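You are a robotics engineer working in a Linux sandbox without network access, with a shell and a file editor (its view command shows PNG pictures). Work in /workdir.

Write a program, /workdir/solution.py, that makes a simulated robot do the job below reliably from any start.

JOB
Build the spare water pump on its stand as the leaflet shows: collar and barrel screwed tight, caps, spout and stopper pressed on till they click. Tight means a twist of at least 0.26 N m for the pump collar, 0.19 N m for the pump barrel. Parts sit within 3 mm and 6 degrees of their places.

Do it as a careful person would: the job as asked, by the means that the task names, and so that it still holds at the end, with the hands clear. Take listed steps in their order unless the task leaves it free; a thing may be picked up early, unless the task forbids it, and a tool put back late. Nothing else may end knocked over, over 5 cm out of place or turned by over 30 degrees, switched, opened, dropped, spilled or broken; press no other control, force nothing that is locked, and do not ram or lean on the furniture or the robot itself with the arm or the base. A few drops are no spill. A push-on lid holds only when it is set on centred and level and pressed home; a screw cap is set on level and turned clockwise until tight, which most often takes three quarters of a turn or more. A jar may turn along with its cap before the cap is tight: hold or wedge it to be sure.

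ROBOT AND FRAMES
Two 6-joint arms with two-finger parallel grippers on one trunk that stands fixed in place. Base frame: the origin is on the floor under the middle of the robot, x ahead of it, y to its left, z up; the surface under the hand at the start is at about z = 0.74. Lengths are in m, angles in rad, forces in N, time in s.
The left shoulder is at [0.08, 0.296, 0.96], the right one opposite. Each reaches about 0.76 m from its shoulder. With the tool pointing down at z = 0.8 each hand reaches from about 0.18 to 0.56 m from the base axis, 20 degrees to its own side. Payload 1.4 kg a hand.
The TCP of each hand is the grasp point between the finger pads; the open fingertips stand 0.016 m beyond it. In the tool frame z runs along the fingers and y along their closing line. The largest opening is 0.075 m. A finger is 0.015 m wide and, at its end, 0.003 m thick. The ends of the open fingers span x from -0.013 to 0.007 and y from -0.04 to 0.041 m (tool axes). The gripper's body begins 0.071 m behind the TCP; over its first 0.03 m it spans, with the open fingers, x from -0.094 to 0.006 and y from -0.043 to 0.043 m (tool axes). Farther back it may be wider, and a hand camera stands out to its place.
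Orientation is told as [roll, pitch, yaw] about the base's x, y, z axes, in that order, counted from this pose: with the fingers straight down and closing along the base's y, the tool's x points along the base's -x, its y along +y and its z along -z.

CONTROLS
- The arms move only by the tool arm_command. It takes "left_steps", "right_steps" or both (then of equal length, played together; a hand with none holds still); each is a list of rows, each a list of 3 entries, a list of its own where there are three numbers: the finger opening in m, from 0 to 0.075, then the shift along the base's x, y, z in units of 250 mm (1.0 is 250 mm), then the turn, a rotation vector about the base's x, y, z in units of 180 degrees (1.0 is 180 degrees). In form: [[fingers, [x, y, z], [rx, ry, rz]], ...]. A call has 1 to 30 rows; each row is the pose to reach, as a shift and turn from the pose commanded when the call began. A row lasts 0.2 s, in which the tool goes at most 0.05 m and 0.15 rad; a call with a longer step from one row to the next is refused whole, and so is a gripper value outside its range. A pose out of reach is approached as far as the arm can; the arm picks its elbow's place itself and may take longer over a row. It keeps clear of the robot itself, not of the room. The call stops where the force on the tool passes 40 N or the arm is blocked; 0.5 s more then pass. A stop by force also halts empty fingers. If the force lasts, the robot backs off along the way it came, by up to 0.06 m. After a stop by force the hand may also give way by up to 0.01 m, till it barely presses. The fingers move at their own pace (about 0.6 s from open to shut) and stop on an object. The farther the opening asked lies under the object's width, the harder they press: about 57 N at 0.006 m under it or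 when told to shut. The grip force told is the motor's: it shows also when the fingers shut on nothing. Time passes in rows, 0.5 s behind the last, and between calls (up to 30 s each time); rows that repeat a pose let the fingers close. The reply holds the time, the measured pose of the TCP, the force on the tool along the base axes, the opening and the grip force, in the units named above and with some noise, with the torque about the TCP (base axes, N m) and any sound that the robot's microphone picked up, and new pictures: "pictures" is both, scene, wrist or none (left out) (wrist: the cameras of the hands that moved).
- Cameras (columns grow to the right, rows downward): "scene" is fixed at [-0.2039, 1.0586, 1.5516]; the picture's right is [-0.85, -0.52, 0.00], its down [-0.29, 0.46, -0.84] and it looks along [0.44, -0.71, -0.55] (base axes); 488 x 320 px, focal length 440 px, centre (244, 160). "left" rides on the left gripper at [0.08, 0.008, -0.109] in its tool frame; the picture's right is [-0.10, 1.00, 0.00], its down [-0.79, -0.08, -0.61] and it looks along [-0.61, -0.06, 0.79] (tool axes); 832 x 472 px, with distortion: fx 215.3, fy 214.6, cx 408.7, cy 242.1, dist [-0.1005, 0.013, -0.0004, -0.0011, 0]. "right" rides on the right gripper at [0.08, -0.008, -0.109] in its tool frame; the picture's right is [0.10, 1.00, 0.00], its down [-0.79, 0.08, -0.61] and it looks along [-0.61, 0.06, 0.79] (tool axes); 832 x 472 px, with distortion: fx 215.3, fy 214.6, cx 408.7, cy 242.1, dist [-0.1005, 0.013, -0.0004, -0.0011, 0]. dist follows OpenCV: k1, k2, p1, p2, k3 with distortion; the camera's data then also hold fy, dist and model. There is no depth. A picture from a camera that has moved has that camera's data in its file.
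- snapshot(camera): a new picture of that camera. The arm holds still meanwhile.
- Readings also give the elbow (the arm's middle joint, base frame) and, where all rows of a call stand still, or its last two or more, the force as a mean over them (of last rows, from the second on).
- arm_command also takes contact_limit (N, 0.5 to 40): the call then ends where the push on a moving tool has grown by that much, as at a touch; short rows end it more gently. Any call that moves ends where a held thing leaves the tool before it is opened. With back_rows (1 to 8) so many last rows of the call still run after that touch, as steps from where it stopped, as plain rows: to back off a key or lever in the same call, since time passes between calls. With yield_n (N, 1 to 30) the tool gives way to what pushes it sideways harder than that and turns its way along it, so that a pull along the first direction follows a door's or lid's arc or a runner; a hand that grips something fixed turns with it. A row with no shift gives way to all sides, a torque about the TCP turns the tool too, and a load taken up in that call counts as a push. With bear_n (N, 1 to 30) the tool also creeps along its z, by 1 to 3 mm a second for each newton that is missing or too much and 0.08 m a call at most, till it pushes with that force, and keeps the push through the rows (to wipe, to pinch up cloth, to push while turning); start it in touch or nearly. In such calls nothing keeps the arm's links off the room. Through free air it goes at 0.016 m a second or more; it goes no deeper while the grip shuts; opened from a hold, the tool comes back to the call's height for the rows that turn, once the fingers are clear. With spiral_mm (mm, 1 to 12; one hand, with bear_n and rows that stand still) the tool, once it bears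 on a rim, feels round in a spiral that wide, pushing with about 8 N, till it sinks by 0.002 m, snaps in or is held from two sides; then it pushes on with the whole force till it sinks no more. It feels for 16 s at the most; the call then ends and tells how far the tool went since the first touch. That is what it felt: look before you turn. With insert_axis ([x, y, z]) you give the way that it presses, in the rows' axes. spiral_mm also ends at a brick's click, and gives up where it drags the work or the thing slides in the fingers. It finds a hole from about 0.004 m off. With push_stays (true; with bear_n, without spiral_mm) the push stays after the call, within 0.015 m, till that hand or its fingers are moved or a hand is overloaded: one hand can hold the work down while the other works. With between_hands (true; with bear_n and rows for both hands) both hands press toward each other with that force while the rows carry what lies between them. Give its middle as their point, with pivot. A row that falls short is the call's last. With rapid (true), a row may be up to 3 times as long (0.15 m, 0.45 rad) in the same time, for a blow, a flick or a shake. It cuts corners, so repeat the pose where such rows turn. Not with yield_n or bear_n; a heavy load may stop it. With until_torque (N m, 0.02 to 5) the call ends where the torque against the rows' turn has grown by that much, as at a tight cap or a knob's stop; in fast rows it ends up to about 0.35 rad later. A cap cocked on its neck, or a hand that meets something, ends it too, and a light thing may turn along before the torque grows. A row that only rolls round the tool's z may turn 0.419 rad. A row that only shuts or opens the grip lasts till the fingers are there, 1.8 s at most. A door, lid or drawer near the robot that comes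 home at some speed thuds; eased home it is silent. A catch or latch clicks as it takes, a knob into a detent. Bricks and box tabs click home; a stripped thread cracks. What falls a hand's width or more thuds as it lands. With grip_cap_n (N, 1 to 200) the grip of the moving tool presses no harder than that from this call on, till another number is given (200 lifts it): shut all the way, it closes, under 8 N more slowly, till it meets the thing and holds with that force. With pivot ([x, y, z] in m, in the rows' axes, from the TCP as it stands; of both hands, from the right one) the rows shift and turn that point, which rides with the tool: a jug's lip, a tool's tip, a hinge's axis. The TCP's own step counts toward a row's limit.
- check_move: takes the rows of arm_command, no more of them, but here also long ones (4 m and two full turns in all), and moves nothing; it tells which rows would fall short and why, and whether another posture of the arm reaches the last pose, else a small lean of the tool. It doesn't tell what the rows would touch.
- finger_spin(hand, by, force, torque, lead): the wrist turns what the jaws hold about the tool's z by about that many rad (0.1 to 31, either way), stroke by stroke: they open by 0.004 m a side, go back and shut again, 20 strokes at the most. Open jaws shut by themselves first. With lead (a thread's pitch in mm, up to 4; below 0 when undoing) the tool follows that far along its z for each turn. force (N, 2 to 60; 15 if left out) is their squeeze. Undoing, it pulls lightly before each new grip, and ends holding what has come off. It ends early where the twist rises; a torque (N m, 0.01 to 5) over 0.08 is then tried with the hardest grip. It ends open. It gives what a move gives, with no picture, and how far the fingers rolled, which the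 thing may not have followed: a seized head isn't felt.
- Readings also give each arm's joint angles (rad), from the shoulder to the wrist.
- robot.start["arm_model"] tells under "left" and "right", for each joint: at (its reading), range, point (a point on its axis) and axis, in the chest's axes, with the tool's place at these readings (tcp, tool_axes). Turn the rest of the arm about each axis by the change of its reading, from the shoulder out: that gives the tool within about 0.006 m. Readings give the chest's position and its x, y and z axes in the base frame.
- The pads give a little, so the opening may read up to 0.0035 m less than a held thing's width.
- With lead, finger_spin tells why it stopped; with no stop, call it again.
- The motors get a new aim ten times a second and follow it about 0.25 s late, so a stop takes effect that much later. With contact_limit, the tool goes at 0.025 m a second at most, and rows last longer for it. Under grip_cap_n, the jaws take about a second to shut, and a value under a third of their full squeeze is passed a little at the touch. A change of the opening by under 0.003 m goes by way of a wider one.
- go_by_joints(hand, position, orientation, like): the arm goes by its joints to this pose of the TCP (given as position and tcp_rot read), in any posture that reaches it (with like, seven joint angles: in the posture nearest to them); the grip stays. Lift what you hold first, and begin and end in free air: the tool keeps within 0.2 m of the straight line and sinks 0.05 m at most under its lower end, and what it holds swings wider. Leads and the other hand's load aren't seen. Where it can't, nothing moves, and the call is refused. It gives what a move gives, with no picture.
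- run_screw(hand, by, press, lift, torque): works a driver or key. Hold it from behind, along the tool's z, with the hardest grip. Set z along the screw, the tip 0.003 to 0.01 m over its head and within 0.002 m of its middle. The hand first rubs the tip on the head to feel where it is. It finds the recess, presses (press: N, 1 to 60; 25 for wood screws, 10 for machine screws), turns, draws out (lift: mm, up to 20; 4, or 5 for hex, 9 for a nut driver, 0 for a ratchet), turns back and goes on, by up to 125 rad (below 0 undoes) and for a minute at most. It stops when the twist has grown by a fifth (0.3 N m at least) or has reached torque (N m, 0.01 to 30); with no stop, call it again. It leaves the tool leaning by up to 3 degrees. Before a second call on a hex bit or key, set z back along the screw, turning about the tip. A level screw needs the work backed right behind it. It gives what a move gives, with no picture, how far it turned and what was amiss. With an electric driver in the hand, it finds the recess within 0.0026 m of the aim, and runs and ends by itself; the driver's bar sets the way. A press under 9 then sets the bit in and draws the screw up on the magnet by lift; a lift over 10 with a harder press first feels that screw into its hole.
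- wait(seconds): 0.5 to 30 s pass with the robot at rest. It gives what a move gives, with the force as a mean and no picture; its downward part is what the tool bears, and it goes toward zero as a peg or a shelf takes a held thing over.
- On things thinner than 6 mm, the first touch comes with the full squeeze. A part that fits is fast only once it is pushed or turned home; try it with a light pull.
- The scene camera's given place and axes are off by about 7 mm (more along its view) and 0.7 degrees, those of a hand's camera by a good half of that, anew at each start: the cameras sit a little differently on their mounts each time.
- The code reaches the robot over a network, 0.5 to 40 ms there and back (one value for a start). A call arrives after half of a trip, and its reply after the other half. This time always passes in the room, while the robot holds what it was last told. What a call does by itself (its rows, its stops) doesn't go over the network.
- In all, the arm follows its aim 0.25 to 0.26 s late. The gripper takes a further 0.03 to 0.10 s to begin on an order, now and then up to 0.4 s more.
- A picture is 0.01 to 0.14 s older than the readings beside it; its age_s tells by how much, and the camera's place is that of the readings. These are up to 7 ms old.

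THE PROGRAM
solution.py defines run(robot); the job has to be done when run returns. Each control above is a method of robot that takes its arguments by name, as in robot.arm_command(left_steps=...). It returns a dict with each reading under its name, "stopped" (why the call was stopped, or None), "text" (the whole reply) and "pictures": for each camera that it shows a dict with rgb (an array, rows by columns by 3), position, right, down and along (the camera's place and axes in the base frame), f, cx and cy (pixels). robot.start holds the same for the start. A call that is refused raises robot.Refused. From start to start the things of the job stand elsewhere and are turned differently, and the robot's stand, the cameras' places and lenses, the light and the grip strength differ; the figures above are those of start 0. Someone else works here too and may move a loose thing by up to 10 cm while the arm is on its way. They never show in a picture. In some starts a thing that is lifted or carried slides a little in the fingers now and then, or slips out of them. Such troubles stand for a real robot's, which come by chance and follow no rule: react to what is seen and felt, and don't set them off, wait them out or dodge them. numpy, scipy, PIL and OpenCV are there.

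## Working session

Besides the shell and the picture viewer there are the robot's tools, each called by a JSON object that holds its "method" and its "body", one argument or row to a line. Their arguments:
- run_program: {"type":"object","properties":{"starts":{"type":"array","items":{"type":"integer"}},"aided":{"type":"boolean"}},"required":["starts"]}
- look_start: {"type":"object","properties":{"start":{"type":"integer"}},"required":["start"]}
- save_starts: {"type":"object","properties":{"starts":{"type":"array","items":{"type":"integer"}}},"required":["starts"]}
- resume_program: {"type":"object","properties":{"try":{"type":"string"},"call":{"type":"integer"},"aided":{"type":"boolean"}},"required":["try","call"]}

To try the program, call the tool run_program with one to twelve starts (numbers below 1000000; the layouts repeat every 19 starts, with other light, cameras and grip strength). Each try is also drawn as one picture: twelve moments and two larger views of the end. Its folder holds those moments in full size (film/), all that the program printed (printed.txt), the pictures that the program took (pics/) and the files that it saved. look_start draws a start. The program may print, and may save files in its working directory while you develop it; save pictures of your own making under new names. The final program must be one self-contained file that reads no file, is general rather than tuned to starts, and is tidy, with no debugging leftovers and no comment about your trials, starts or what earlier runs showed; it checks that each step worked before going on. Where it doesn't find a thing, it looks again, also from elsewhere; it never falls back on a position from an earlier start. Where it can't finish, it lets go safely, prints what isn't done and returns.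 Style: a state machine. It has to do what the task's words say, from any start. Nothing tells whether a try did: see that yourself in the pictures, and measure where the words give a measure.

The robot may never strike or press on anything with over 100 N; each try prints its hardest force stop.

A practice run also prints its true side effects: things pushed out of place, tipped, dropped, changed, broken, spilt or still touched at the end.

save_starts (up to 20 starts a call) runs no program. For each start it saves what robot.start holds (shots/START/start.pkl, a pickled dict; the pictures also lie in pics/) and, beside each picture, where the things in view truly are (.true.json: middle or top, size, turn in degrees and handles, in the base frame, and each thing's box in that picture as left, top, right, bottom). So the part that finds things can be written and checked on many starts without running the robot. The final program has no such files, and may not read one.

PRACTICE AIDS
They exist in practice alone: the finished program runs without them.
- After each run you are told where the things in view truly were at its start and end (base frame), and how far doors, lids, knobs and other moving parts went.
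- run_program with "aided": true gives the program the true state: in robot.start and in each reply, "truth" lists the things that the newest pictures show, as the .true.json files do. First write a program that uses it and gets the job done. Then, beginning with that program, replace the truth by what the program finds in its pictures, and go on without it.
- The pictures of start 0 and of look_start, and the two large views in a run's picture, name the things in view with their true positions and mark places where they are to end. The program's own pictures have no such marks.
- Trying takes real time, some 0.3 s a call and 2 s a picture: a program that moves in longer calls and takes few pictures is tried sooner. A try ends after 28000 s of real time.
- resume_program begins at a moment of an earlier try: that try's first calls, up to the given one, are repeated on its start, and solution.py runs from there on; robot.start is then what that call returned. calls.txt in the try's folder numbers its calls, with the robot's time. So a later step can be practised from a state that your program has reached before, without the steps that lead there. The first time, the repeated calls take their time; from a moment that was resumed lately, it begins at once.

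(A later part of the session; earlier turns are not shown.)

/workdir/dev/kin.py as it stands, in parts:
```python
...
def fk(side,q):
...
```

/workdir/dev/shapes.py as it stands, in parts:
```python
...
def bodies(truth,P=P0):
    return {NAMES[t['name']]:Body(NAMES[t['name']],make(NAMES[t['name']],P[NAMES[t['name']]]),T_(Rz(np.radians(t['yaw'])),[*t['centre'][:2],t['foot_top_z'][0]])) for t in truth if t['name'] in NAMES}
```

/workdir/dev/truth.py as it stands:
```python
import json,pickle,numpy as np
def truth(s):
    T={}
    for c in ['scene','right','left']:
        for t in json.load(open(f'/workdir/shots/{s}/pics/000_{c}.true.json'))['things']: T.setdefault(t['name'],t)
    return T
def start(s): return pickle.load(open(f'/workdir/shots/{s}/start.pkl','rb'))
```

```bash
cd /workdir/dev; cat > plot.py <<'E'
import numpy as np,cv2
def panel(series,w=600,h=450,title='',lim=None):
    im=np.full((h,w,3),255,np.uint8);X=np.concatenate([s[0] for s in series]);Y=np.concatenate([s[1] for s in series])
    x0,x1,y0,y1=lim or (X.min(),X.max(),Y.min(),Y.max());cols=[(220,0,0),(0,140,0),(0,0,230),(200,140,0),(150,0,150),(0,160,160),(90,90,90)]
    f=lambda x,y:(int(40+(x-x0)/(x1-x0+1e-12)*(w-50)),int(h-25-(y-y0)/(y1-y0+1e-12)*(h-50)))
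    for t in np.linspace(0,1,6):
        x=x0+t*(x1-x0);y=y0+t*(y1-y0);cv2.line(im,f(x,y0),f(x,y1),(225,)*3);cv2.line(im,f(x0,y),f(x1,y),(225,)*3)
        cv2.putText(im,'%.3g'%x,(f(x,y0)[0]-12,h-8),0,0.4,(0,0,0));cv2.putText(im,'%.3g'%y,(0,f(x0,y)[1]),0,0.4,(0,0,0))
    for k,s in enumerate(series):
        P=[f(a,b) for a,b in zip(s[0],s[1])]
        for p in P: cv2.circle(im,p,2,cols[k%7],-1)
        if len(s)<3:
            for a,b in zip(P,P[1:]): cv2.line(im,a,b,cols[k%7])
    cv2.putText(im,title,(50,16),0,0.55,(0,0,0));return im
def save(ps,n,path='/workdir/v/a.png'):
    while len(ps)%n: ps.append(ps[0]*0)
    cv2.imwrite(path,np.vstack([np.hstack(ps[i:i+n]) for i in range(0,len(ps),n)])[...,::-1])
E
cat > id2.py <<'E'
from kin import *
from plot import *
import pickle
np.set_printoptions(precision=1,suppress=True,linewidth=250)
ps=[]
for s in (0,1):
  log=pickle.load(open(f'/workdir/runs/010_start{s}/log.pkl','rb'))
  for l in log: l['q']=np.delete(l['o']['left_joint angles'],2)
  q0=log[0]['qc']
  L=[l for l in log if l['tag']=='ramp'];C=np.array([l['qc']-q0 for l in L])*1000;Q=np.array([l['q']-q0 for l in L])*1000
  for j in range(6): ps.append(panel([(C[a:b,j],Q[a:b,j]) for a,b in((0,41),(40,95),(94,999))],450,400,f's{s} J{j+1}'))
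  for t in('plain','wiggle'):
    E=np.array([l['qc']-l['q'] for l in log if l['tag']==t])*1000;print(s,t,E.mean(0),E.std(0))
    E=np.array([fk('left',l['qc'])[0]-l['o']['left_position'] for l in log if l['tag']==t])*1000;print('   tcp',E.mean(0),E.std(0))
save(ps,4)
E
python3 id2.py; ls -l --time-style=full-iso /workdir/runs/010_start*/ | cut -c30-|grep -E 'log|solu'
```

```text
0 plain [ 2.8  6.1 -9.5  0.   1.5  5. ] [ 4.1 12.1  9.7  7.3  7.   6. ]
   tcp [ 1.8 -1.9  0.4] [2.8 2.2 5.1]
0 wiggle [  2.1   5.7 -11.6   1.7   1.6   4.7] [1.5 2.9 3.5 3.  1.8 1.8]
   tcp [ 2.2 -1.7  1.1] [0.5 0.4 1. ]
1 plain [ 1.9  5.  -7.2 -1.7 -0.4  2.8] [ 4.2 14.4  7.3  6.2  5.9  4.9]
   tcp [ 1.7 -1.8  0.2] [2.  2.  4.8]
1 wiggle [ 1.7  4.9 -8.6 -1.   0.2  2.3] [1.4 3.5 3.  2.6 1.2 1.3]
   tcp [ 2.1 -1.6  0.7] [0.5 0.6 1.2]
291 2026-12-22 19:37:24.580506623 +0000 log.pkl
086 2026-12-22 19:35:51.469857553 +0000 solution.py
594 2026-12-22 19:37:26.028333067 +0000 log.pkl
086 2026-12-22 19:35:52.436973356 +0000 solution.py
```

View /workdir/v/a.png

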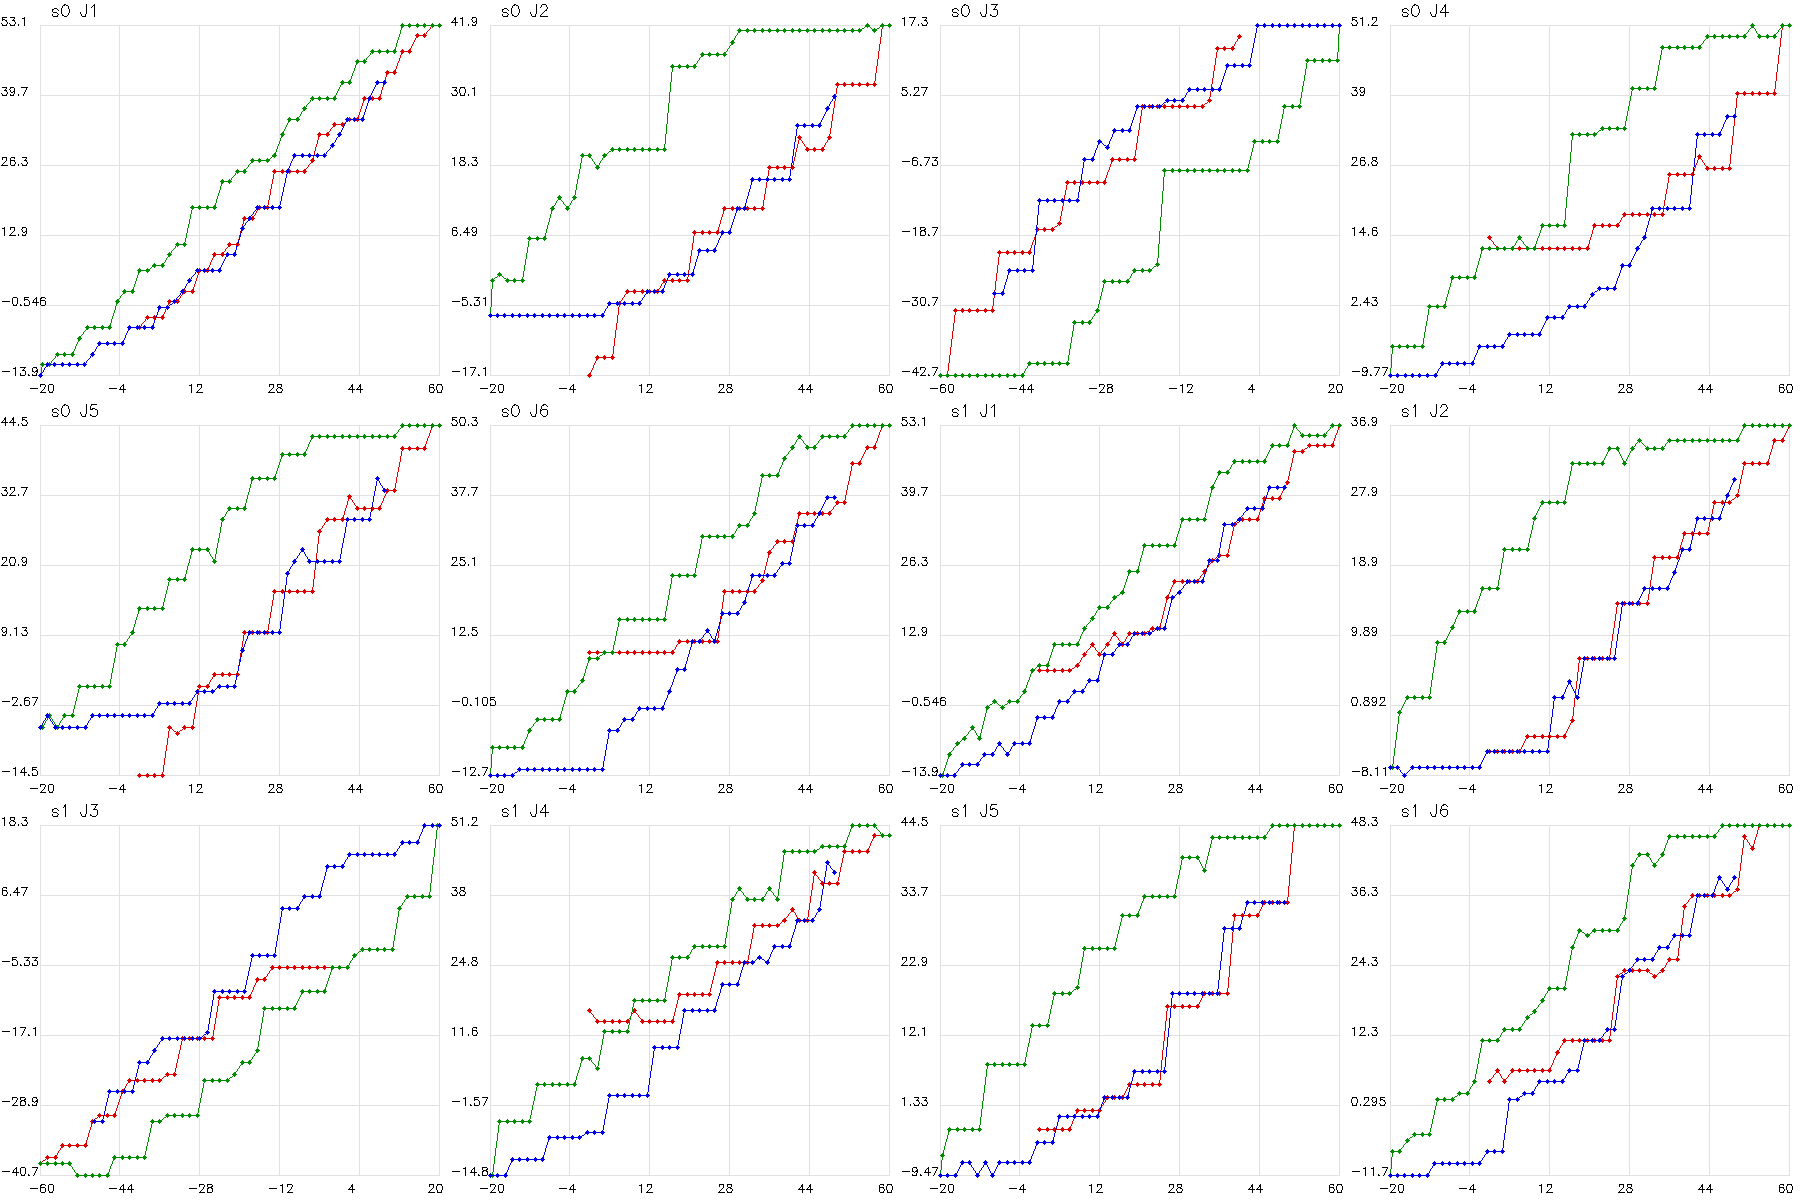

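```bash
mkdir -p /workdir/src; cd /workdir/src; cat > 10_geometry.py <<'E'
import os

for _name in ("OMP_NUM_THREADS", "OPENBLAS_NUM_THREADS"):
    os.environ.setdefault(_name, "1")

import cv2
import numpy as np
from scipy.spatial import ConvexHull

MM = 0.001
DEG = np.pi / 180
UP = np.array([0.0, 0.0, 1.0])


# ---------------------------------------------------------------- poses

def turn(w):
    return cv2.Rodrigues(np.asarray(w, float))[0]


def rotvec(R):
    w = np.array([R[2, 1] - R[1, 2], R[0, 2] - R[2, 0], R[1, 0] - R[0, 1]]) / 2
    sine, cosine = np.linalg.norm(w), (np.trace(R) - 1) / 2
    if cosine < -0.99:
        return cv2.Rodrigues(np.ascontiguousarray(R))[0].ravel()
    return w * np.arctan2(sine, cosine) / max(sine, 1e-12)


def pose(R=None, t=(0, 0, 0)):
    T = np.eye(4)
    if R is not None:
        T[:3, :3] = R
    T[:3, 3] = t
    return T


def shift(x=0.0, y=0.0, z=0.0):
    return pose(t=(x, y, z))


def inverse(T):
    return pose(T[:3, :3].T, -T[:3, :3].T @ T[:3, 3])


def carry(T, points):
    return np.asarray(points, float) @ T[:3, :3].T + T[:3, 3]


def about(point, w):
    """The motion that turns by the rotation vector w about a point."""
    R = turn(w)
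    return pose(R, point - R @ point)


def unit(v):
    return v / np.maximum(np.linalg.norm(v, axis=-1, keepdims=True), 1e-12)


def swing(a, b):
    """The shortest rotation vector that takes direction a to direction b."""
    w = np.cross(a, b)
    return unit(w) * np.arctan2(np.linalg.norm(w), np.dot(a, b))


def wrap(angle):
    return (angle + np.pi) % (2 * np.pi) - np.pi


def heading(v):
    return np.arctan2(v[1], v[0])


def tilt(T):
    return np.arccos(np.clip(T[2, 2], -1, 1))


def adjoint(T):
    """Takes a small motion (shift, turn) in the frame T to the base frame."""
    A = np.zeros((6, 6))
    A[:3, :3] = A[3:, 3:] = T[:3, :3]
    A[:3, 3:] = np.cross(T[:3, 3], T[:3, :3].T).T
    return A


def hand_axes(yaw, pitch=0.0, roll=0.0):
    """Tool axes in the robot's roll, pitch and yaw; a negative pitch points the fingers ahead."""
    return turn([0, 0, yaw]) @ turn([0, pitch, 0]) @ turn([roll, 0, 0]) @ np.diag([-1.0, 1, -1])


# ---------------------------------------------------------------- solids

class Lathe:
    """A turned solid. The profile (r, z in mm) runs outward along the foot, up, and back in."""

    def __init__(self, profile, place=None, rims=True, tint=None):
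        self.corners = np.array(profile, float) * MM
        self.sides = np.roll(self.corners, -1, 0) - self.corners
        self.normals = unit(self.sides[:, ::-1] * [1, -1])
        self.place = np.eye(4) if place is None else place
        self.rims, self.tint = rims, tint
        r, z = self.corners.T
        self.hull = carry(self.place, [(x * r.max(), y * r.max(), h) for x in (-1, 1) for y in (-1, 1)
                                       for h in (z.min(), z.max())])

    def contour(self, eye, step):
        """Points, tangents and outward directions of the edges seen from eye, unhidden or not."""
        eye = carry(inverse(self.place), eye)
        reach, bearing = np.hypot(eye[0], eye[1]) + 1e-9, heading(eye)
        found = [np.zeros((0, 7))]
        for i, (r, z) in enumerate(self.corners):
            before, after = self.normals[i - 1], self.normals[i]
            bend = np.arctan2(before[0] * after[1] - before[1] * after[0], before @ after)
            if self.rims and r > 0.1 * MM and bend > 0.05:
                a = np.linspace(0, 2 * np.pi, max(12, int(2 * np.pi * r / step)), endpoint=False)
                seen = [n[0] * (reach * np.cos(a - bearing) - r) + n[1] * (eye[2] - z) > 0
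                        for n in (before, after)]
                crease = seen[0] & seen[1] & (bend > 1.2) & (before[0] + after[0] < 0)
                out = before + after
                rows = np.column_stack([a, r + 0 * a, z + 0 * a, 0 * a, 0 * a, out[0] + 0 * a,
                                        np.where(crease, 0, out[1])])
                found.append(rows[(seen[0] != seen[1]) | crease])
            count = int(round(np.linalg.norm(self.sides[i]) / step))
            if after[0] > 0.1 and count:
                cosine = (after[0] * r + after[1] * (z - eye[2])) / (after[0] * reach)
                if abs(cosine) < 1:
                    line = self.corners[i] + (np.arange(count)[:, None] + 0.5) / count * self.sides[i]
                    for a in (bearing + np.arccos(cosine), bearing - np.arccos(cosine)):
                        found.append(np.column_stack([np.full(count, a), line,
                                                      np.tile([*self.sides[i], *after], (count, 1))]))
        rows = np.vstack(found)
        radial = np.column_stack([np.cos(rows[:, 0]), np.sin(rows[:, 0]), 0 * rows[:, 0]])
        points, along, out = (radial * rows[:, k:k + 1] + UP * rows[:, k + 1:k + 2] for k in (1, 3, 5))
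        along = np.where(along.any(1)[:, None], unit(along), np.cross(UP, radial))
        R = self.place[:3, :3]
        return carry(self.place, points), along @ R.T, out @ R.T

    def hit(self, start, way):
        """How far each ray goes before it meets the surface."""
        p, d = carry(inverse(self.place), start), way @ self.place[:3, :3]
        dd, pd, pp = ((u[:, :2] * v[:, :2]).sum(1)[:, None] for u, v in ((d, d), (p, d), (p, p)))
        (r, z), (dr, dz) = self.corners.T, self.sides.T
        with np.errstate(all="ignore"):
            level = (z - p[:, 2:]) / d[:, 2:]
            radius = np.sqrt(dd * level ** 2 + 2 * pd * level + pp)
            hits = [np.where((dz == 0) & ((radius - r) * (radius - r - dr) < 0), level, np.inf)]
            u, w = r + dr / dz * (p[:, 2:] - z), dr / dz * d[:, 2:]
            a, b = dd - w * w, pd - u * w
            root = np.sqrt(b * b - a * (pp - u * u))
            for t in ((-b - root) / a, (-b + root) / a):
                share = (p[:, 2:] + t * d[:, 2:] - z) / dz
                hits.append(np.where((share > 0) & (share < 1) & (r + dr / 2 > 0), t, np.inf))
        hits = np.hstack(hits)
        return np.where(hits > 0.6 * MM, hits, np.inf).min(1)


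class Block:
    """A convex solid given by its corners in mm."""

    def __init__(self, corners, tint=None, spacing=1):
        self.hull = np.array(corners, float) * MM
        hull = ConvexHull(self.hull)
        self.planes, self.tint, self.spacing = hull.equations, tint, spacing
        self.edges = [(np.delete(hull.simplices[i], k), i, j) for i, row in enumerate(hull.neighbors)
                      for k, j in enumerate(row) if i < j]

    def contour(self, eye, step):
        seen = self.planes[:, :3] @ eye + self.planes[:, 3] > 0
        found = [np.zeros((0, 9))]
        for ends, i, j in self.edges:
            a, b = self.hull[ends]
            count = int(np.linalg.norm(b - a) / step / self.spacing)
            if seen[i] != seen[j] and count:
                line = a + (np.arange(count)[:, None] + 0.5) / count * (b - a)
                out = self.planes[i, :3] + self.planes[j, :3]
                found.append(np.hstack([line, np.tile([*unit(b - a), *out], (count, 1))]))
        return np.split(np.vstack(found), 3, axis=1)

    def hit(self, start, way):
        outside, rate = start @ self.planes[:, :3].T + self.planes[:, 3], way @ self.planes[:, :3].T
        t = -outside / np.where(np.abs(rate) < 1e-9, 1e-9, rate)
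        enter = np.where(rate <= -1e-9, t, 0).max(1)
        leave = np.where(rate > -1e-9, t, np.inf).min(1)
        return np.where(leave > enter + 0.6 * MM, enter, np.inf)


def slab(x, y, height, **options):
    return Block([(i * x, j * y, z) for i in (-1, 1) for j in (-1, 1) for z in (0, height)], **options)


def pipe(path, radius):
    """Short cylinders along a path (mm)."""
    path = np.array(path, float)
    return [Lathe([(0, 0), (radius, 0), (radius, length), (0, length)],
                  pose(turn(swing(UP, unit(b - a))), a * MM), rims=False)
            for a, b in zip(path, path[1:]) for length in [np.linalg.norm(b - a)]]
E
cat > 30_vision.py <<'E'


# ---------------------------------------------------------------- estimation

class Belief:
    """A Kalman filter over the poses of all frames and the errors of both arms."""

    def __init__(self):
        self.spread = np.zeros((0, 0))
        self.members = []

    def add(self, member, sigma):
        size = len(self.spread)
        member.belief, member.slot = self, slice(size, size + len(sigma))
        self.members.append(member)
        self.spread = np.pad(self.spread, (0, len(sigma)))
        self.forget(member, sigma)

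    def forget(self, member, sigma):
        self.spread[member.slot, :] = self.spread[:, member.slot] = 0
        self.loosen(member, sigma)

    def loosen(self, member, sigma):
        self.spread[member.slot, member.slot] += np.diag(np.square(sigma))

    def nudge(self, step):
        for member in self.members:
            member.nudge(step[member.slot])

    def solve(self, information, pull, moved):
        """The total change of the state, given evidence taken after a change of `moved`."""
        system = np.eye(len(moved)) + information @ self.spread
        return self.spread @ np.linalg.solve(system, pull + information @ moved)

    def learn(self, information):
        spread = np.linalg.solve(np.eye(len(self.spread)) + self.spread @ information, self.spread)
        self.spread = (spread + spread.T) / 2


def doubt(across, along=None, lean=0.0, spin=0.0):
    """Standard deviations of a frame (mm, degrees): across and along its z, leaning, spinning."""
    along = across if along is None else along
    return np.array([across * MM, across * MM, along * MM, lean * DEG, lean * DEG, spin * DEG])


class Frame:
    """A pose in the belief, relative to a parent frame or to the base."""

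    def __init__(self, belief, parent=None, local=None, sigma=np.zeros(6)):
        self.parent, self.local = parent, np.eye(4) if local is None else local
        belief.add(self, sigma)

    def put(self, parent, local, sigma):
        self.parent, self.local = parent, local
        self.belief.forget(self, sigma)

    def attach(self, parent, sigma):
        """Give the frame a new parent without moving it."""
        self.put(parent, inverse(parent.pose()) @ self.pose() if parent else self.pose(), sigma)

    def nudge(self, step):
        self.local = self.local @ pose(turn(step[3:]), step[:3])

    def pose(self):
        return self.parent.pose() @ self.local if self.parent else self.local

    def place(self):
        return self.pose()[:3, 3]

    def rates(self):
        """How the frame moves in the base frame as the belief's state changes."""
        rates = self.parent.rates() if self.parent else np.zeros((6, len(self.belief.spread)))
        rates[:, self.slot] += adjoint(self.pose())
        return rates


class Body(Frame):
    """A frame with a shape and a colour."""

    def __init__(self, belief, name, solids, tint, parent=None):
        super().__init__(belief, parent)
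        self.name, self.tint, self.known = name, tint, False
        self.shape(solids)

    def shape(self, solids):
        self.solids = solids
        corners = np.vstack([solid.hull for solid in solids])
        self.middle = (corners.min(0) + corners.max(0)) / 2
        self.size = np.linalg.norm(corners - self.middle, axis=1).max()


# ---------------------------------------------------------------- pictures

class Outline:
    """Visible edge points of a body: in space, in the picture, their normals and colour weights."""

    def __init__(self, points, pixels, normals, tints, total):
        self.points, self.pixels, self.normals, self.tints, self.total = points, pixels, normals, tints, total

    def __len__(self):
        return len(self.points)


class View:
    """One picture and the frame of the camera that took it."""

    MARGIN = 64

    def __init__(self, picture, camera):
        self.image = picture["rgb"].astype(np.float32)
        self.camera = camera
        self.focal = np.array([picture["f"], picture.get("fy", picture["f"])])
        self.centre = np.array([picture["cx"], picture["cy"]])
        self.lens = np.array(picture.get("dist", np.zeros(5)), float)
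        self.slopes = {}

    def local_pixels(self, p):
        x, y = (p[..., k] / np.maximum(p[..., 2], MM) for k in (0, 1))
        k1, k2, p1, p2, _ = self.lens
        r2 = x * x + y * y
        k = 1 + k1 * r2 + k2 * r2 * r2
        return np.stack([x * k + 2 * p1 * x * y + p2 * (r2 + 2 * x * x),
                         y * k + p1 * (r2 + 2 * y * y) + 2 * p2 * x * y], -1) * self.focal + self.centre

    def pixels(self, points):
        return self.local_pixels(carry(inverse(self.camera.pose()), points))

    def covers(self, points, border=5):
        p = carry(inverse(self.camera.pose()), points)
        pixels = self.local_pixels(p)
        inside = ((pixels > border) & (pixels < np.array(self.image.shape[1::-1]) - 1 - border)).all(-1)
        return inside & (p[..., 2] > 0.02) & (np.hypot(p[..., 0], p[..., 1]) < 2.2 * p[..., 2])

    def colours(self, pixels, image=None):
        pixels = pixels.astype(np.float32)
        return cv2.remap(self.image if image is None else image, pixels[..., 0], pixels[..., 1],
                         cv2.INTER_CUBIC, borderMode=cv2.BORDER_REPLICATE)

    def hidden(self, points, bodies):
        """Which points lie behind any of the bodies."""
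        way = self.camera.place() - points
        length = np.linalg.norm(way, axis=1)
        way, hidden = unit(way), np.zeros(len(points), bool)
        for body in bodies:
            T = body.pose()
            offset = carry(T, body.middle) - points
            nearest = np.clip((offset * way).sum(1), 0, length)[:, None] * way
            near = (np.linalg.norm(offset - nearest, axis=1) < body.size) & ~hidden
            if near.any():
                start, ray = carry(inverse(T), points[near]), way[near] @ T[:3, :3]
                hidden[near] = np.min([solid.hit(start, ray) for solid in body.solids], axis=0) < length[near]
        return hidden

    def outline(self, body, others=(), spacing=2.5):
        T, eye = body.pose(), self.camera.place()
        step = spacing * max(np.linalg.norm(carry(T, body.middle) - eye), 0.08) / self.focal[0]
        pieces = [solid.contour(carry(inverse(T), eye), step) for solid in body.solids]
        tints = np.vstack([np.tile(body.tint if solid.tint is None else solid.tint, (len(piece[0]), 1))
                           for solid, piece in zip(body.solids, pieces)])
        points, along, out = (np.vstack(column) @ T[:3, :3].T for column in zip(*pieces))
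        points += T[:3, 3]
        keep = ~self.hidden(points, [body])
        total = keep.sum()
        keep &= self.covers(points) & (np.linalg.norm(np.cross(along, unit(eye - points)), axis=1) > 0.25)
        keep[keep] = ~self.hidden(points[keep], [other for other in others if other is not body])
        points, along, out = points[keep], along[keep], out[keep]
        pixels = self.pixels(points)
        normals = unit(self.pixels(points + 1e-4 * along) - pixels)[:, ::-1] * [1, -1]
        normals *= np.sign(((self.pixels(points + 1e-4 * out) - pixels) * normals).sum(1))[:, None]
        return Outline(points, pixels, normals, tints[keep], total)

    def edges(self, outline, reach):
        """For each outline point the offset (pixels) and strength of the likeliest edge along its normal."""
        steps = np.arange(-reach - 1, reach + 1.01, 0.5)
        across = steps[None, :, None] * outline.normals[:, None]
        sideways = outline.normals[:, ::-1] * [1, -1]
        colours = sum(self.colours((outline.pixels + k * sideways)[:, None] + across) for k in (-1, 0, 1)) / 3
        level = (colours * outline.tints[:, None]).sum(2)
        fall = level[:, :-2] - level[:, 2:]
        fall = np.maximum(fall, -0.15 * fall)
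        peak = (fall[:, 1:-1] >= fall[:, :-2]) & (fall[:, 1:-1] >= fall[:, 2:])
        merit = peak * np.sqrt(fall[:, 1:-1]) * np.exp(-0.5 * (steps[2:-2] / (0.8 * reach)) ** 2)
        best, rows = merit.argmax(1) + 1, np.arange(len(outline))
        a, b, c = (fall[rows, best + k] for k in (-1, 0, 1))
        offset = steps[1:-1][best] + np.clip(0.25 * (a - c) / np.minimum(a - 2 * b + c, -1e-6), -0.25, 0.25)
        return offset, b * (merit.max(1) > 0)

    def slope(self, tint):
        """The direction in which a tint fades, at each pixel; short where there is no clear edge."""
        if tint not in self.slopes:
            level = cv2.GaussianBlur(self.image @ np.float32(tint), (0, 0), 0.8)
            slope = np.dstack([cv2.Sobel(level, -1, 1, 0), cv2.Sobel(level, -1, 0, 1)]) / -8
            slope /= np.sqrt((slope ** 2).sum(2, keepdims=True) + 3.0 ** 2)
            self.slopes[tint] = np.pad(slope, [(self.MARGIN,) * 2] * 2 + [(0, 0)])
        return self.slopes[tint]

    def matches(self, outline, reach):
        """How well the outline fits the picture (up to 1) for each shift of up to `reach` pixels."""
        score = np.zeros((2 * reach + 1,) * 2, np.float32)
        pick = np.unique(np.linspace(0, len(outline) - 1, 150).astype(int))
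        for (u, v), normal, tint in zip(np.rint(outline.pixels[pick]).astype(int) + self.MARGIN,
                                        outline.normals[pick].astype(np.float32), outline.tints[pick]):
            window = self.slope(tuple(tint))[v - reach:v + reach + 1, u - reach:u + reach + 1]
            score += np.maximum(window @ normal, 0) ** 3
        return score / len(pick)

    def levers(self, points, directions):
        """Pixels that each point goes along its direction for a small motion in the base frame."""
        pixels = self.pixels(points)
        gain = np.stack([((self.pixels(points + 1e-6 * axis) - pixels) * directions).sum(1) / 1e-6
                         for axis in np.eye(3)], 1)
        return np.hstack([gain, np.cross(points, gain)])

    def relative_rates(self, body):
        return body.rates() - self.camera.rates()

    def locate(self, body, others, least=0.25):
        """Look for the body's outline as far off as the belief allows, and move the belief there."""
        outline = self.outline(body, others)
        if len(outline) < max(12, 0.2 * outline.total):
            return None
        belief = body.belief
        rates = self.levers(np.tile(outline.points.mean(0), (2, 1)), np.eye(2)) @ self.relative_rates(body)
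        spread = rates @ belief.spread @ rates.T + np.eye(2)
        reach = int(min(self.MARGIN, 3.5 * np.sqrt(spread.diagonal().max()) + 1))
        shifts = np.dstack(np.meshgrid(*[np.arange(-reach, reach + 1)] * 2))
        distance = (shifts @ np.linalg.inv(spread) * shifts).sum(2)
        score = self.matches(outline, reach)
        best = np.unravel_index((score - 0.008 * distance).argmax(), score.shape)
        if score[best] < least:
            return False
        if reach > 6:
            information = rates.T @ rates / 1.5 ** 2
            belief.nudge(belief.solve(information, rates.T @ shifts[best] / 1.5 ** 2, np.zeros(rates.shape[1])))
            belief.learn(information)
        return True

    def evidence(self, body, others, reach):
        """What the edges near the body's outline say: information, pull, and the share that agrees."""
        outline = self.outline(body, others)
        if len(outline) < 8:
            return 0, 0, 0.0
        offset, strength = self.edges(outline, reach)
        weight = np.minimum(strength / 15, 1) ** 2 / (1 + (offset / (0.3 * reach)) ** 2) ** 2 / 0.5 ** 2
        middle = outline.points.mean(0)
        rates = adjoint(pose(t=-middle)) @ self.relative_rates(body)
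        levers = np.column_stack([self.levers(outline.points, outline.normals) @ adjoint(pose(t=middle)),
                                  np.ones(len(outline))])
        information, pull = levers.T @ (levers * weight[:, None]), levers.T @ (weight * offset)
        # No outline is trusted beyond a slight shift, turn and swelling of all its edges.
        blur = 0.15 * np.linalg.norm(middle - self.camera.place()) / self.focal[0]
        slack = np.array([blur] * 3 + [max(0.1 * DEG, blur / body.size)] * 3 + [0.15]) ** 2
        damp = np.linalg.inv(np.eye(7) + information * slack)
        agreed = np.mean((np.abs(offset) < 1) & (strength > 4))
        return rates.T @ (damp @ information)[:6, :6] @ rates, rates.T @ (damp @ pull)[:6], agreed

    def fit(self, bodies, others):
        """Bring the belief in line with the bodies' outlines; tells how much of each agrees."""
        belief = self.camera.belief
        moved, agreed = np.zeros(len(belief.spread)), {}
        for reach in (4, 3, 2.5, 2, 1.5):
            information, pull = np.zeros_like(belief.spread), np.zeros_like(moved)
            for body in bodies:
                more, harder, agreed[body] = self.evidence(body, others, reach)
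                if reach > 2 or agreed[body] > 0.35:
                    information, pull = information + more, pull + harder
            total = belief.solve(information, pull, moved)
            belief.nudge(total - moved)
            moved = total
        belief.learn(information)
        return agreed
E
cat > 40_arm.py <<'E'


# ---------------------------------------------------------------- arms

class Kinematics:
    """Closed-form kinematics of one arm. Joints: base, shoulder, elbow, wrist pitch, wrist yaw, roll."""

    UPPER, FORE, CRANK, WRIST, HAND, OFFSET = 0.264, 0.2523, 0.2402, 0.0741, 0.166, 0.044

    def __init__(self, model, chest):
        self.sign = -model["axis"][0][2]
        self.base = np.array([*model["point"][0][:2], model["point"][1][2]]) + chest
        self.low, self.high = np.delete(np.array(model["range"]), 2, 0).T
        self.low[2] = self.CRANK + 0.1

    def plane(self, base_angle):
        a = -self.sign * base_angle
        out, side = np.array([np.cos(a), np.sin(a), 0]), np.array([-np.sin(a), np.cos(a), 0])
        return side, lambda lean: np.sin(lean) * out + np.cos(lean) * UP

    def chain(self, q):
        """A point on each joint's axis, the axes, and the pose of the tool."""
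        side, way = self.plane(q[0])
        shoulder = self.base + 0.02 * way(np.pi / 2)
        elbow = shoulder + self.UPPER * way(q[1])
        wrist = elbow + self.FORE * way(q[1] + q[2] - self.CRANK)
        lean, yaw = q[1] + q[2] + q[3], self.sign * (q[4] - np.pi / 2)
        knuckle = wrist + self.WRIST * way(lean)
        z = way(lean) * np.cos(yaw) + side * np.sin(yaw)
        x = turn(-self.sign * q[5] * z) @ way(lean + np.pi / 2)
        tool = pose(np.column_stack([x, np.cross(z, x), z]), knuckle + self.HAND * z + self.OFFSET * x)
        axes = [-self.sign * UP, side, side, side, -self.sign * way(lean + np.pi / 2), -self.sign * z]
        return np.array([self.base, shoulder, elbow, wrist, knuckle, knuckle]), np.array(axes), tool

    def forward(self, q):
        return self.chain(q)[2]

    def joints(self, T):
        """Joint angles for a pose of the tool; beyond its reach the arm is stretched toward it."""
        x, z = T[:3, 0], T[:3, 2]
        knuckle = T[:3, 3] - self.HAND * z - self.OFFSET * x - self.base
        base = -self.sign * heading(knuckle)
        side, way = self.plane(base)
        lean = np.arctan2(z @ way(np.pi / 2), z[2]) % (2 * np.pi)
        wrist = knuckle - self.WRIST * way(lean)
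        out, up = wrist @ way(np.pi / 2) - 0.02, wrist[2]
        bend = np.arccos(np.clip((out ** 2 + up ** 2 - self.UPPER ** 2 - self.FORE ** 2)
                                 / (2 * self.UPPER * self.FORE), -1, 1))
        shoulder = np.arctan2(out, up) - np.arctan2(self.FORE * np.sin(bend), self.UPPER + self.FORE * np.cos(bend))
        front = way(lean + np.pi / 2)
        return np.array([base, shoulder, bend + self.CRANK, lean - shoulder - bend - self.CRANK,
                         np.pi / 2 + self.sign * np.arcsin(np.clip(z @ side, -1, 1)),
                         -self.sign * np.arctan2(x @ np.cross(z, front), x @ front)])

    def room(self, T):
        """How far (rad) the nearest joint is from its end at this pose; negative if out of reach."""
        q = self.joints(T)
        return min((q - self.low).min(), (self.high - q).min())


class ArmError:
    """Where the tool truly is for given readings: a skewed mount, joint offsets and sag, all learned."""

    SIGMA = np.array([0.01] * 3 + [0.025] * 2 + [0.02, 0.025, 0.025, 0.05, 0.05, 0.04] + [0.001, 0.002, 0.005, 0.02])
    MASSES = (1.5, 1.0, 0.5, 0.9)

    def __init__(self, belief, kinematics):
        self.kinematics, self.values = kinematics, np.zeros(len(self.SIGMA))
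        self.read = self.cached = None
        belief.add(self, self.SIGMA)

    def nudge(self, step):
        self.values, self.cached = self.values + step, None

    def note(self, read):
        self.read, self.cached = read, None

    def correct(self, read):
        """The true pose for a pose as read, and how it moves with each error."""
        points, axes, tool = self.kinematics.chain(self.kinematics.joints(read))
        weights = [(points[1] + points[2]) / 2, (points[2] + points[3]) / 2, points[4], points[4] + 0.07 * tool[:3, 2]]
        sag = np.array([sum(-9.8 * mass * np.cross(at - points[j], UP) @ axes[j]
                            for mass, at in zip(self.MASSES[j - 1:], weights[j - 1:])) for j in (1, 2, 3, 4)])
        angles = self.values[3:11] + np.r_[0, 0, 0, sag * self.values[11:], 0]
        motion, twists = pose(t=self.values[:3]), []
        for point, axis, angle in zip([points[0], points[0], *points], [*np.eye(3)[:2], *axes], angles):
            moved = motion[:3, :3] @ axis
            twists.append(np.r_[np.cross(carry(motion, point), moved), moved])
            motion = motion @ about(point, axis * angle)
        twists = np.array(twists).T
        return motion @ read, np.hstack([np.eye(6)[:, :3], twists, twists[:, 3:7] * sag])

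    def reading_for(self, true):
        read = true
        for _ in range(5):
            read = read @ inverse(self.correct(read)[0]) @ true
        return read

    def pose(self):
        self.cached = self.cached or self.correct(self.read)
        return self.cached[0]

    def rates(self):
        self.pose()
        rates = np.zeros((6, len(self.belief.spread)))
        rates[:, self.slot] = self.cached[1]
        return rates
E
cat > /tmp/t.py <<'E'
import sys; sys.path.insert(0,'/workdir/dev')
from truth import *
for f in ('10_geometry','30_vision','40_arm'): exec(open(f'/workdir/src/{f}.py').read())
np.set_printoptions(precision=4,suppress=True,linewidth=200)
for s in (0,5,9):
  st=start(s)
  for side in('left','right'):
    K=Kinematics(st['arm_model'][side],np.array(st['chest position']));q=np.delete(st['arm_model'][side]['at'],2)
    P,A,T=K.chain(q);r=st[side+'_tcp_rot'];Tr=pose(hand_axes(r[2],r[1],r[0]),st[side+'_position'])
    p=st['pictures'][side];C=pose(np.column_stack([p['right'],p['down'],p['along']]),p['position']);M=inverse(Tr)@C
    print(side,np.abs(A-np.delete(st['arm_model'][side]['axis'],2,0)).max().round(3),(T-Tr)[:3,3],K.joints(T)-q,M[:3,3],rotvec(M[:3,:3]))
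E
python3 /tmp/t.py
```

```text
left 0.0 [-0.0004  0.0001  0.0001] [ 0. -0. -0.  0.  0.  0.] [ 0.0804  0.0082 -0.1083] [-0.4961 -0.5491  1.6037]
right 0.0 [-0.0001 -0.0001  0.0002] [ 0. -0. -0.  0.  0.  0.] [ 0.0809 -0.0079 -0.1091] [-0.5328 -0.485   1.4163]
left 0.0 [-0.      0.0002 -0.    ] [-0.  0.  0.  0.  0. -0.] [ 0.0804  0.0078 -0.1085] [-0.4942 -0.5458  1.6017]
right 0.0 [ 0.0002  0.0003 -0.0001] [ 0.  0. -0.  0.  0. -0.] [ 0.0809 -0.0076 -0.1089] [-0.5328 -0.4808  1.4153]
left 0.0 [-0.0005  0.      0.0001] [-0. -0. -0.  0.  0. -0.] [ 0.0803  0.0077 -0.1086] [-0.4966 -0.5468  1.6034]
right 0.0 [ 0.0001 -0.      0.0002] [-0. -0. -0.  0.  0. -0.] [ 0.0806 -0.0083 -0.1092] [-0.5346 -0.4835  1.4169]
```

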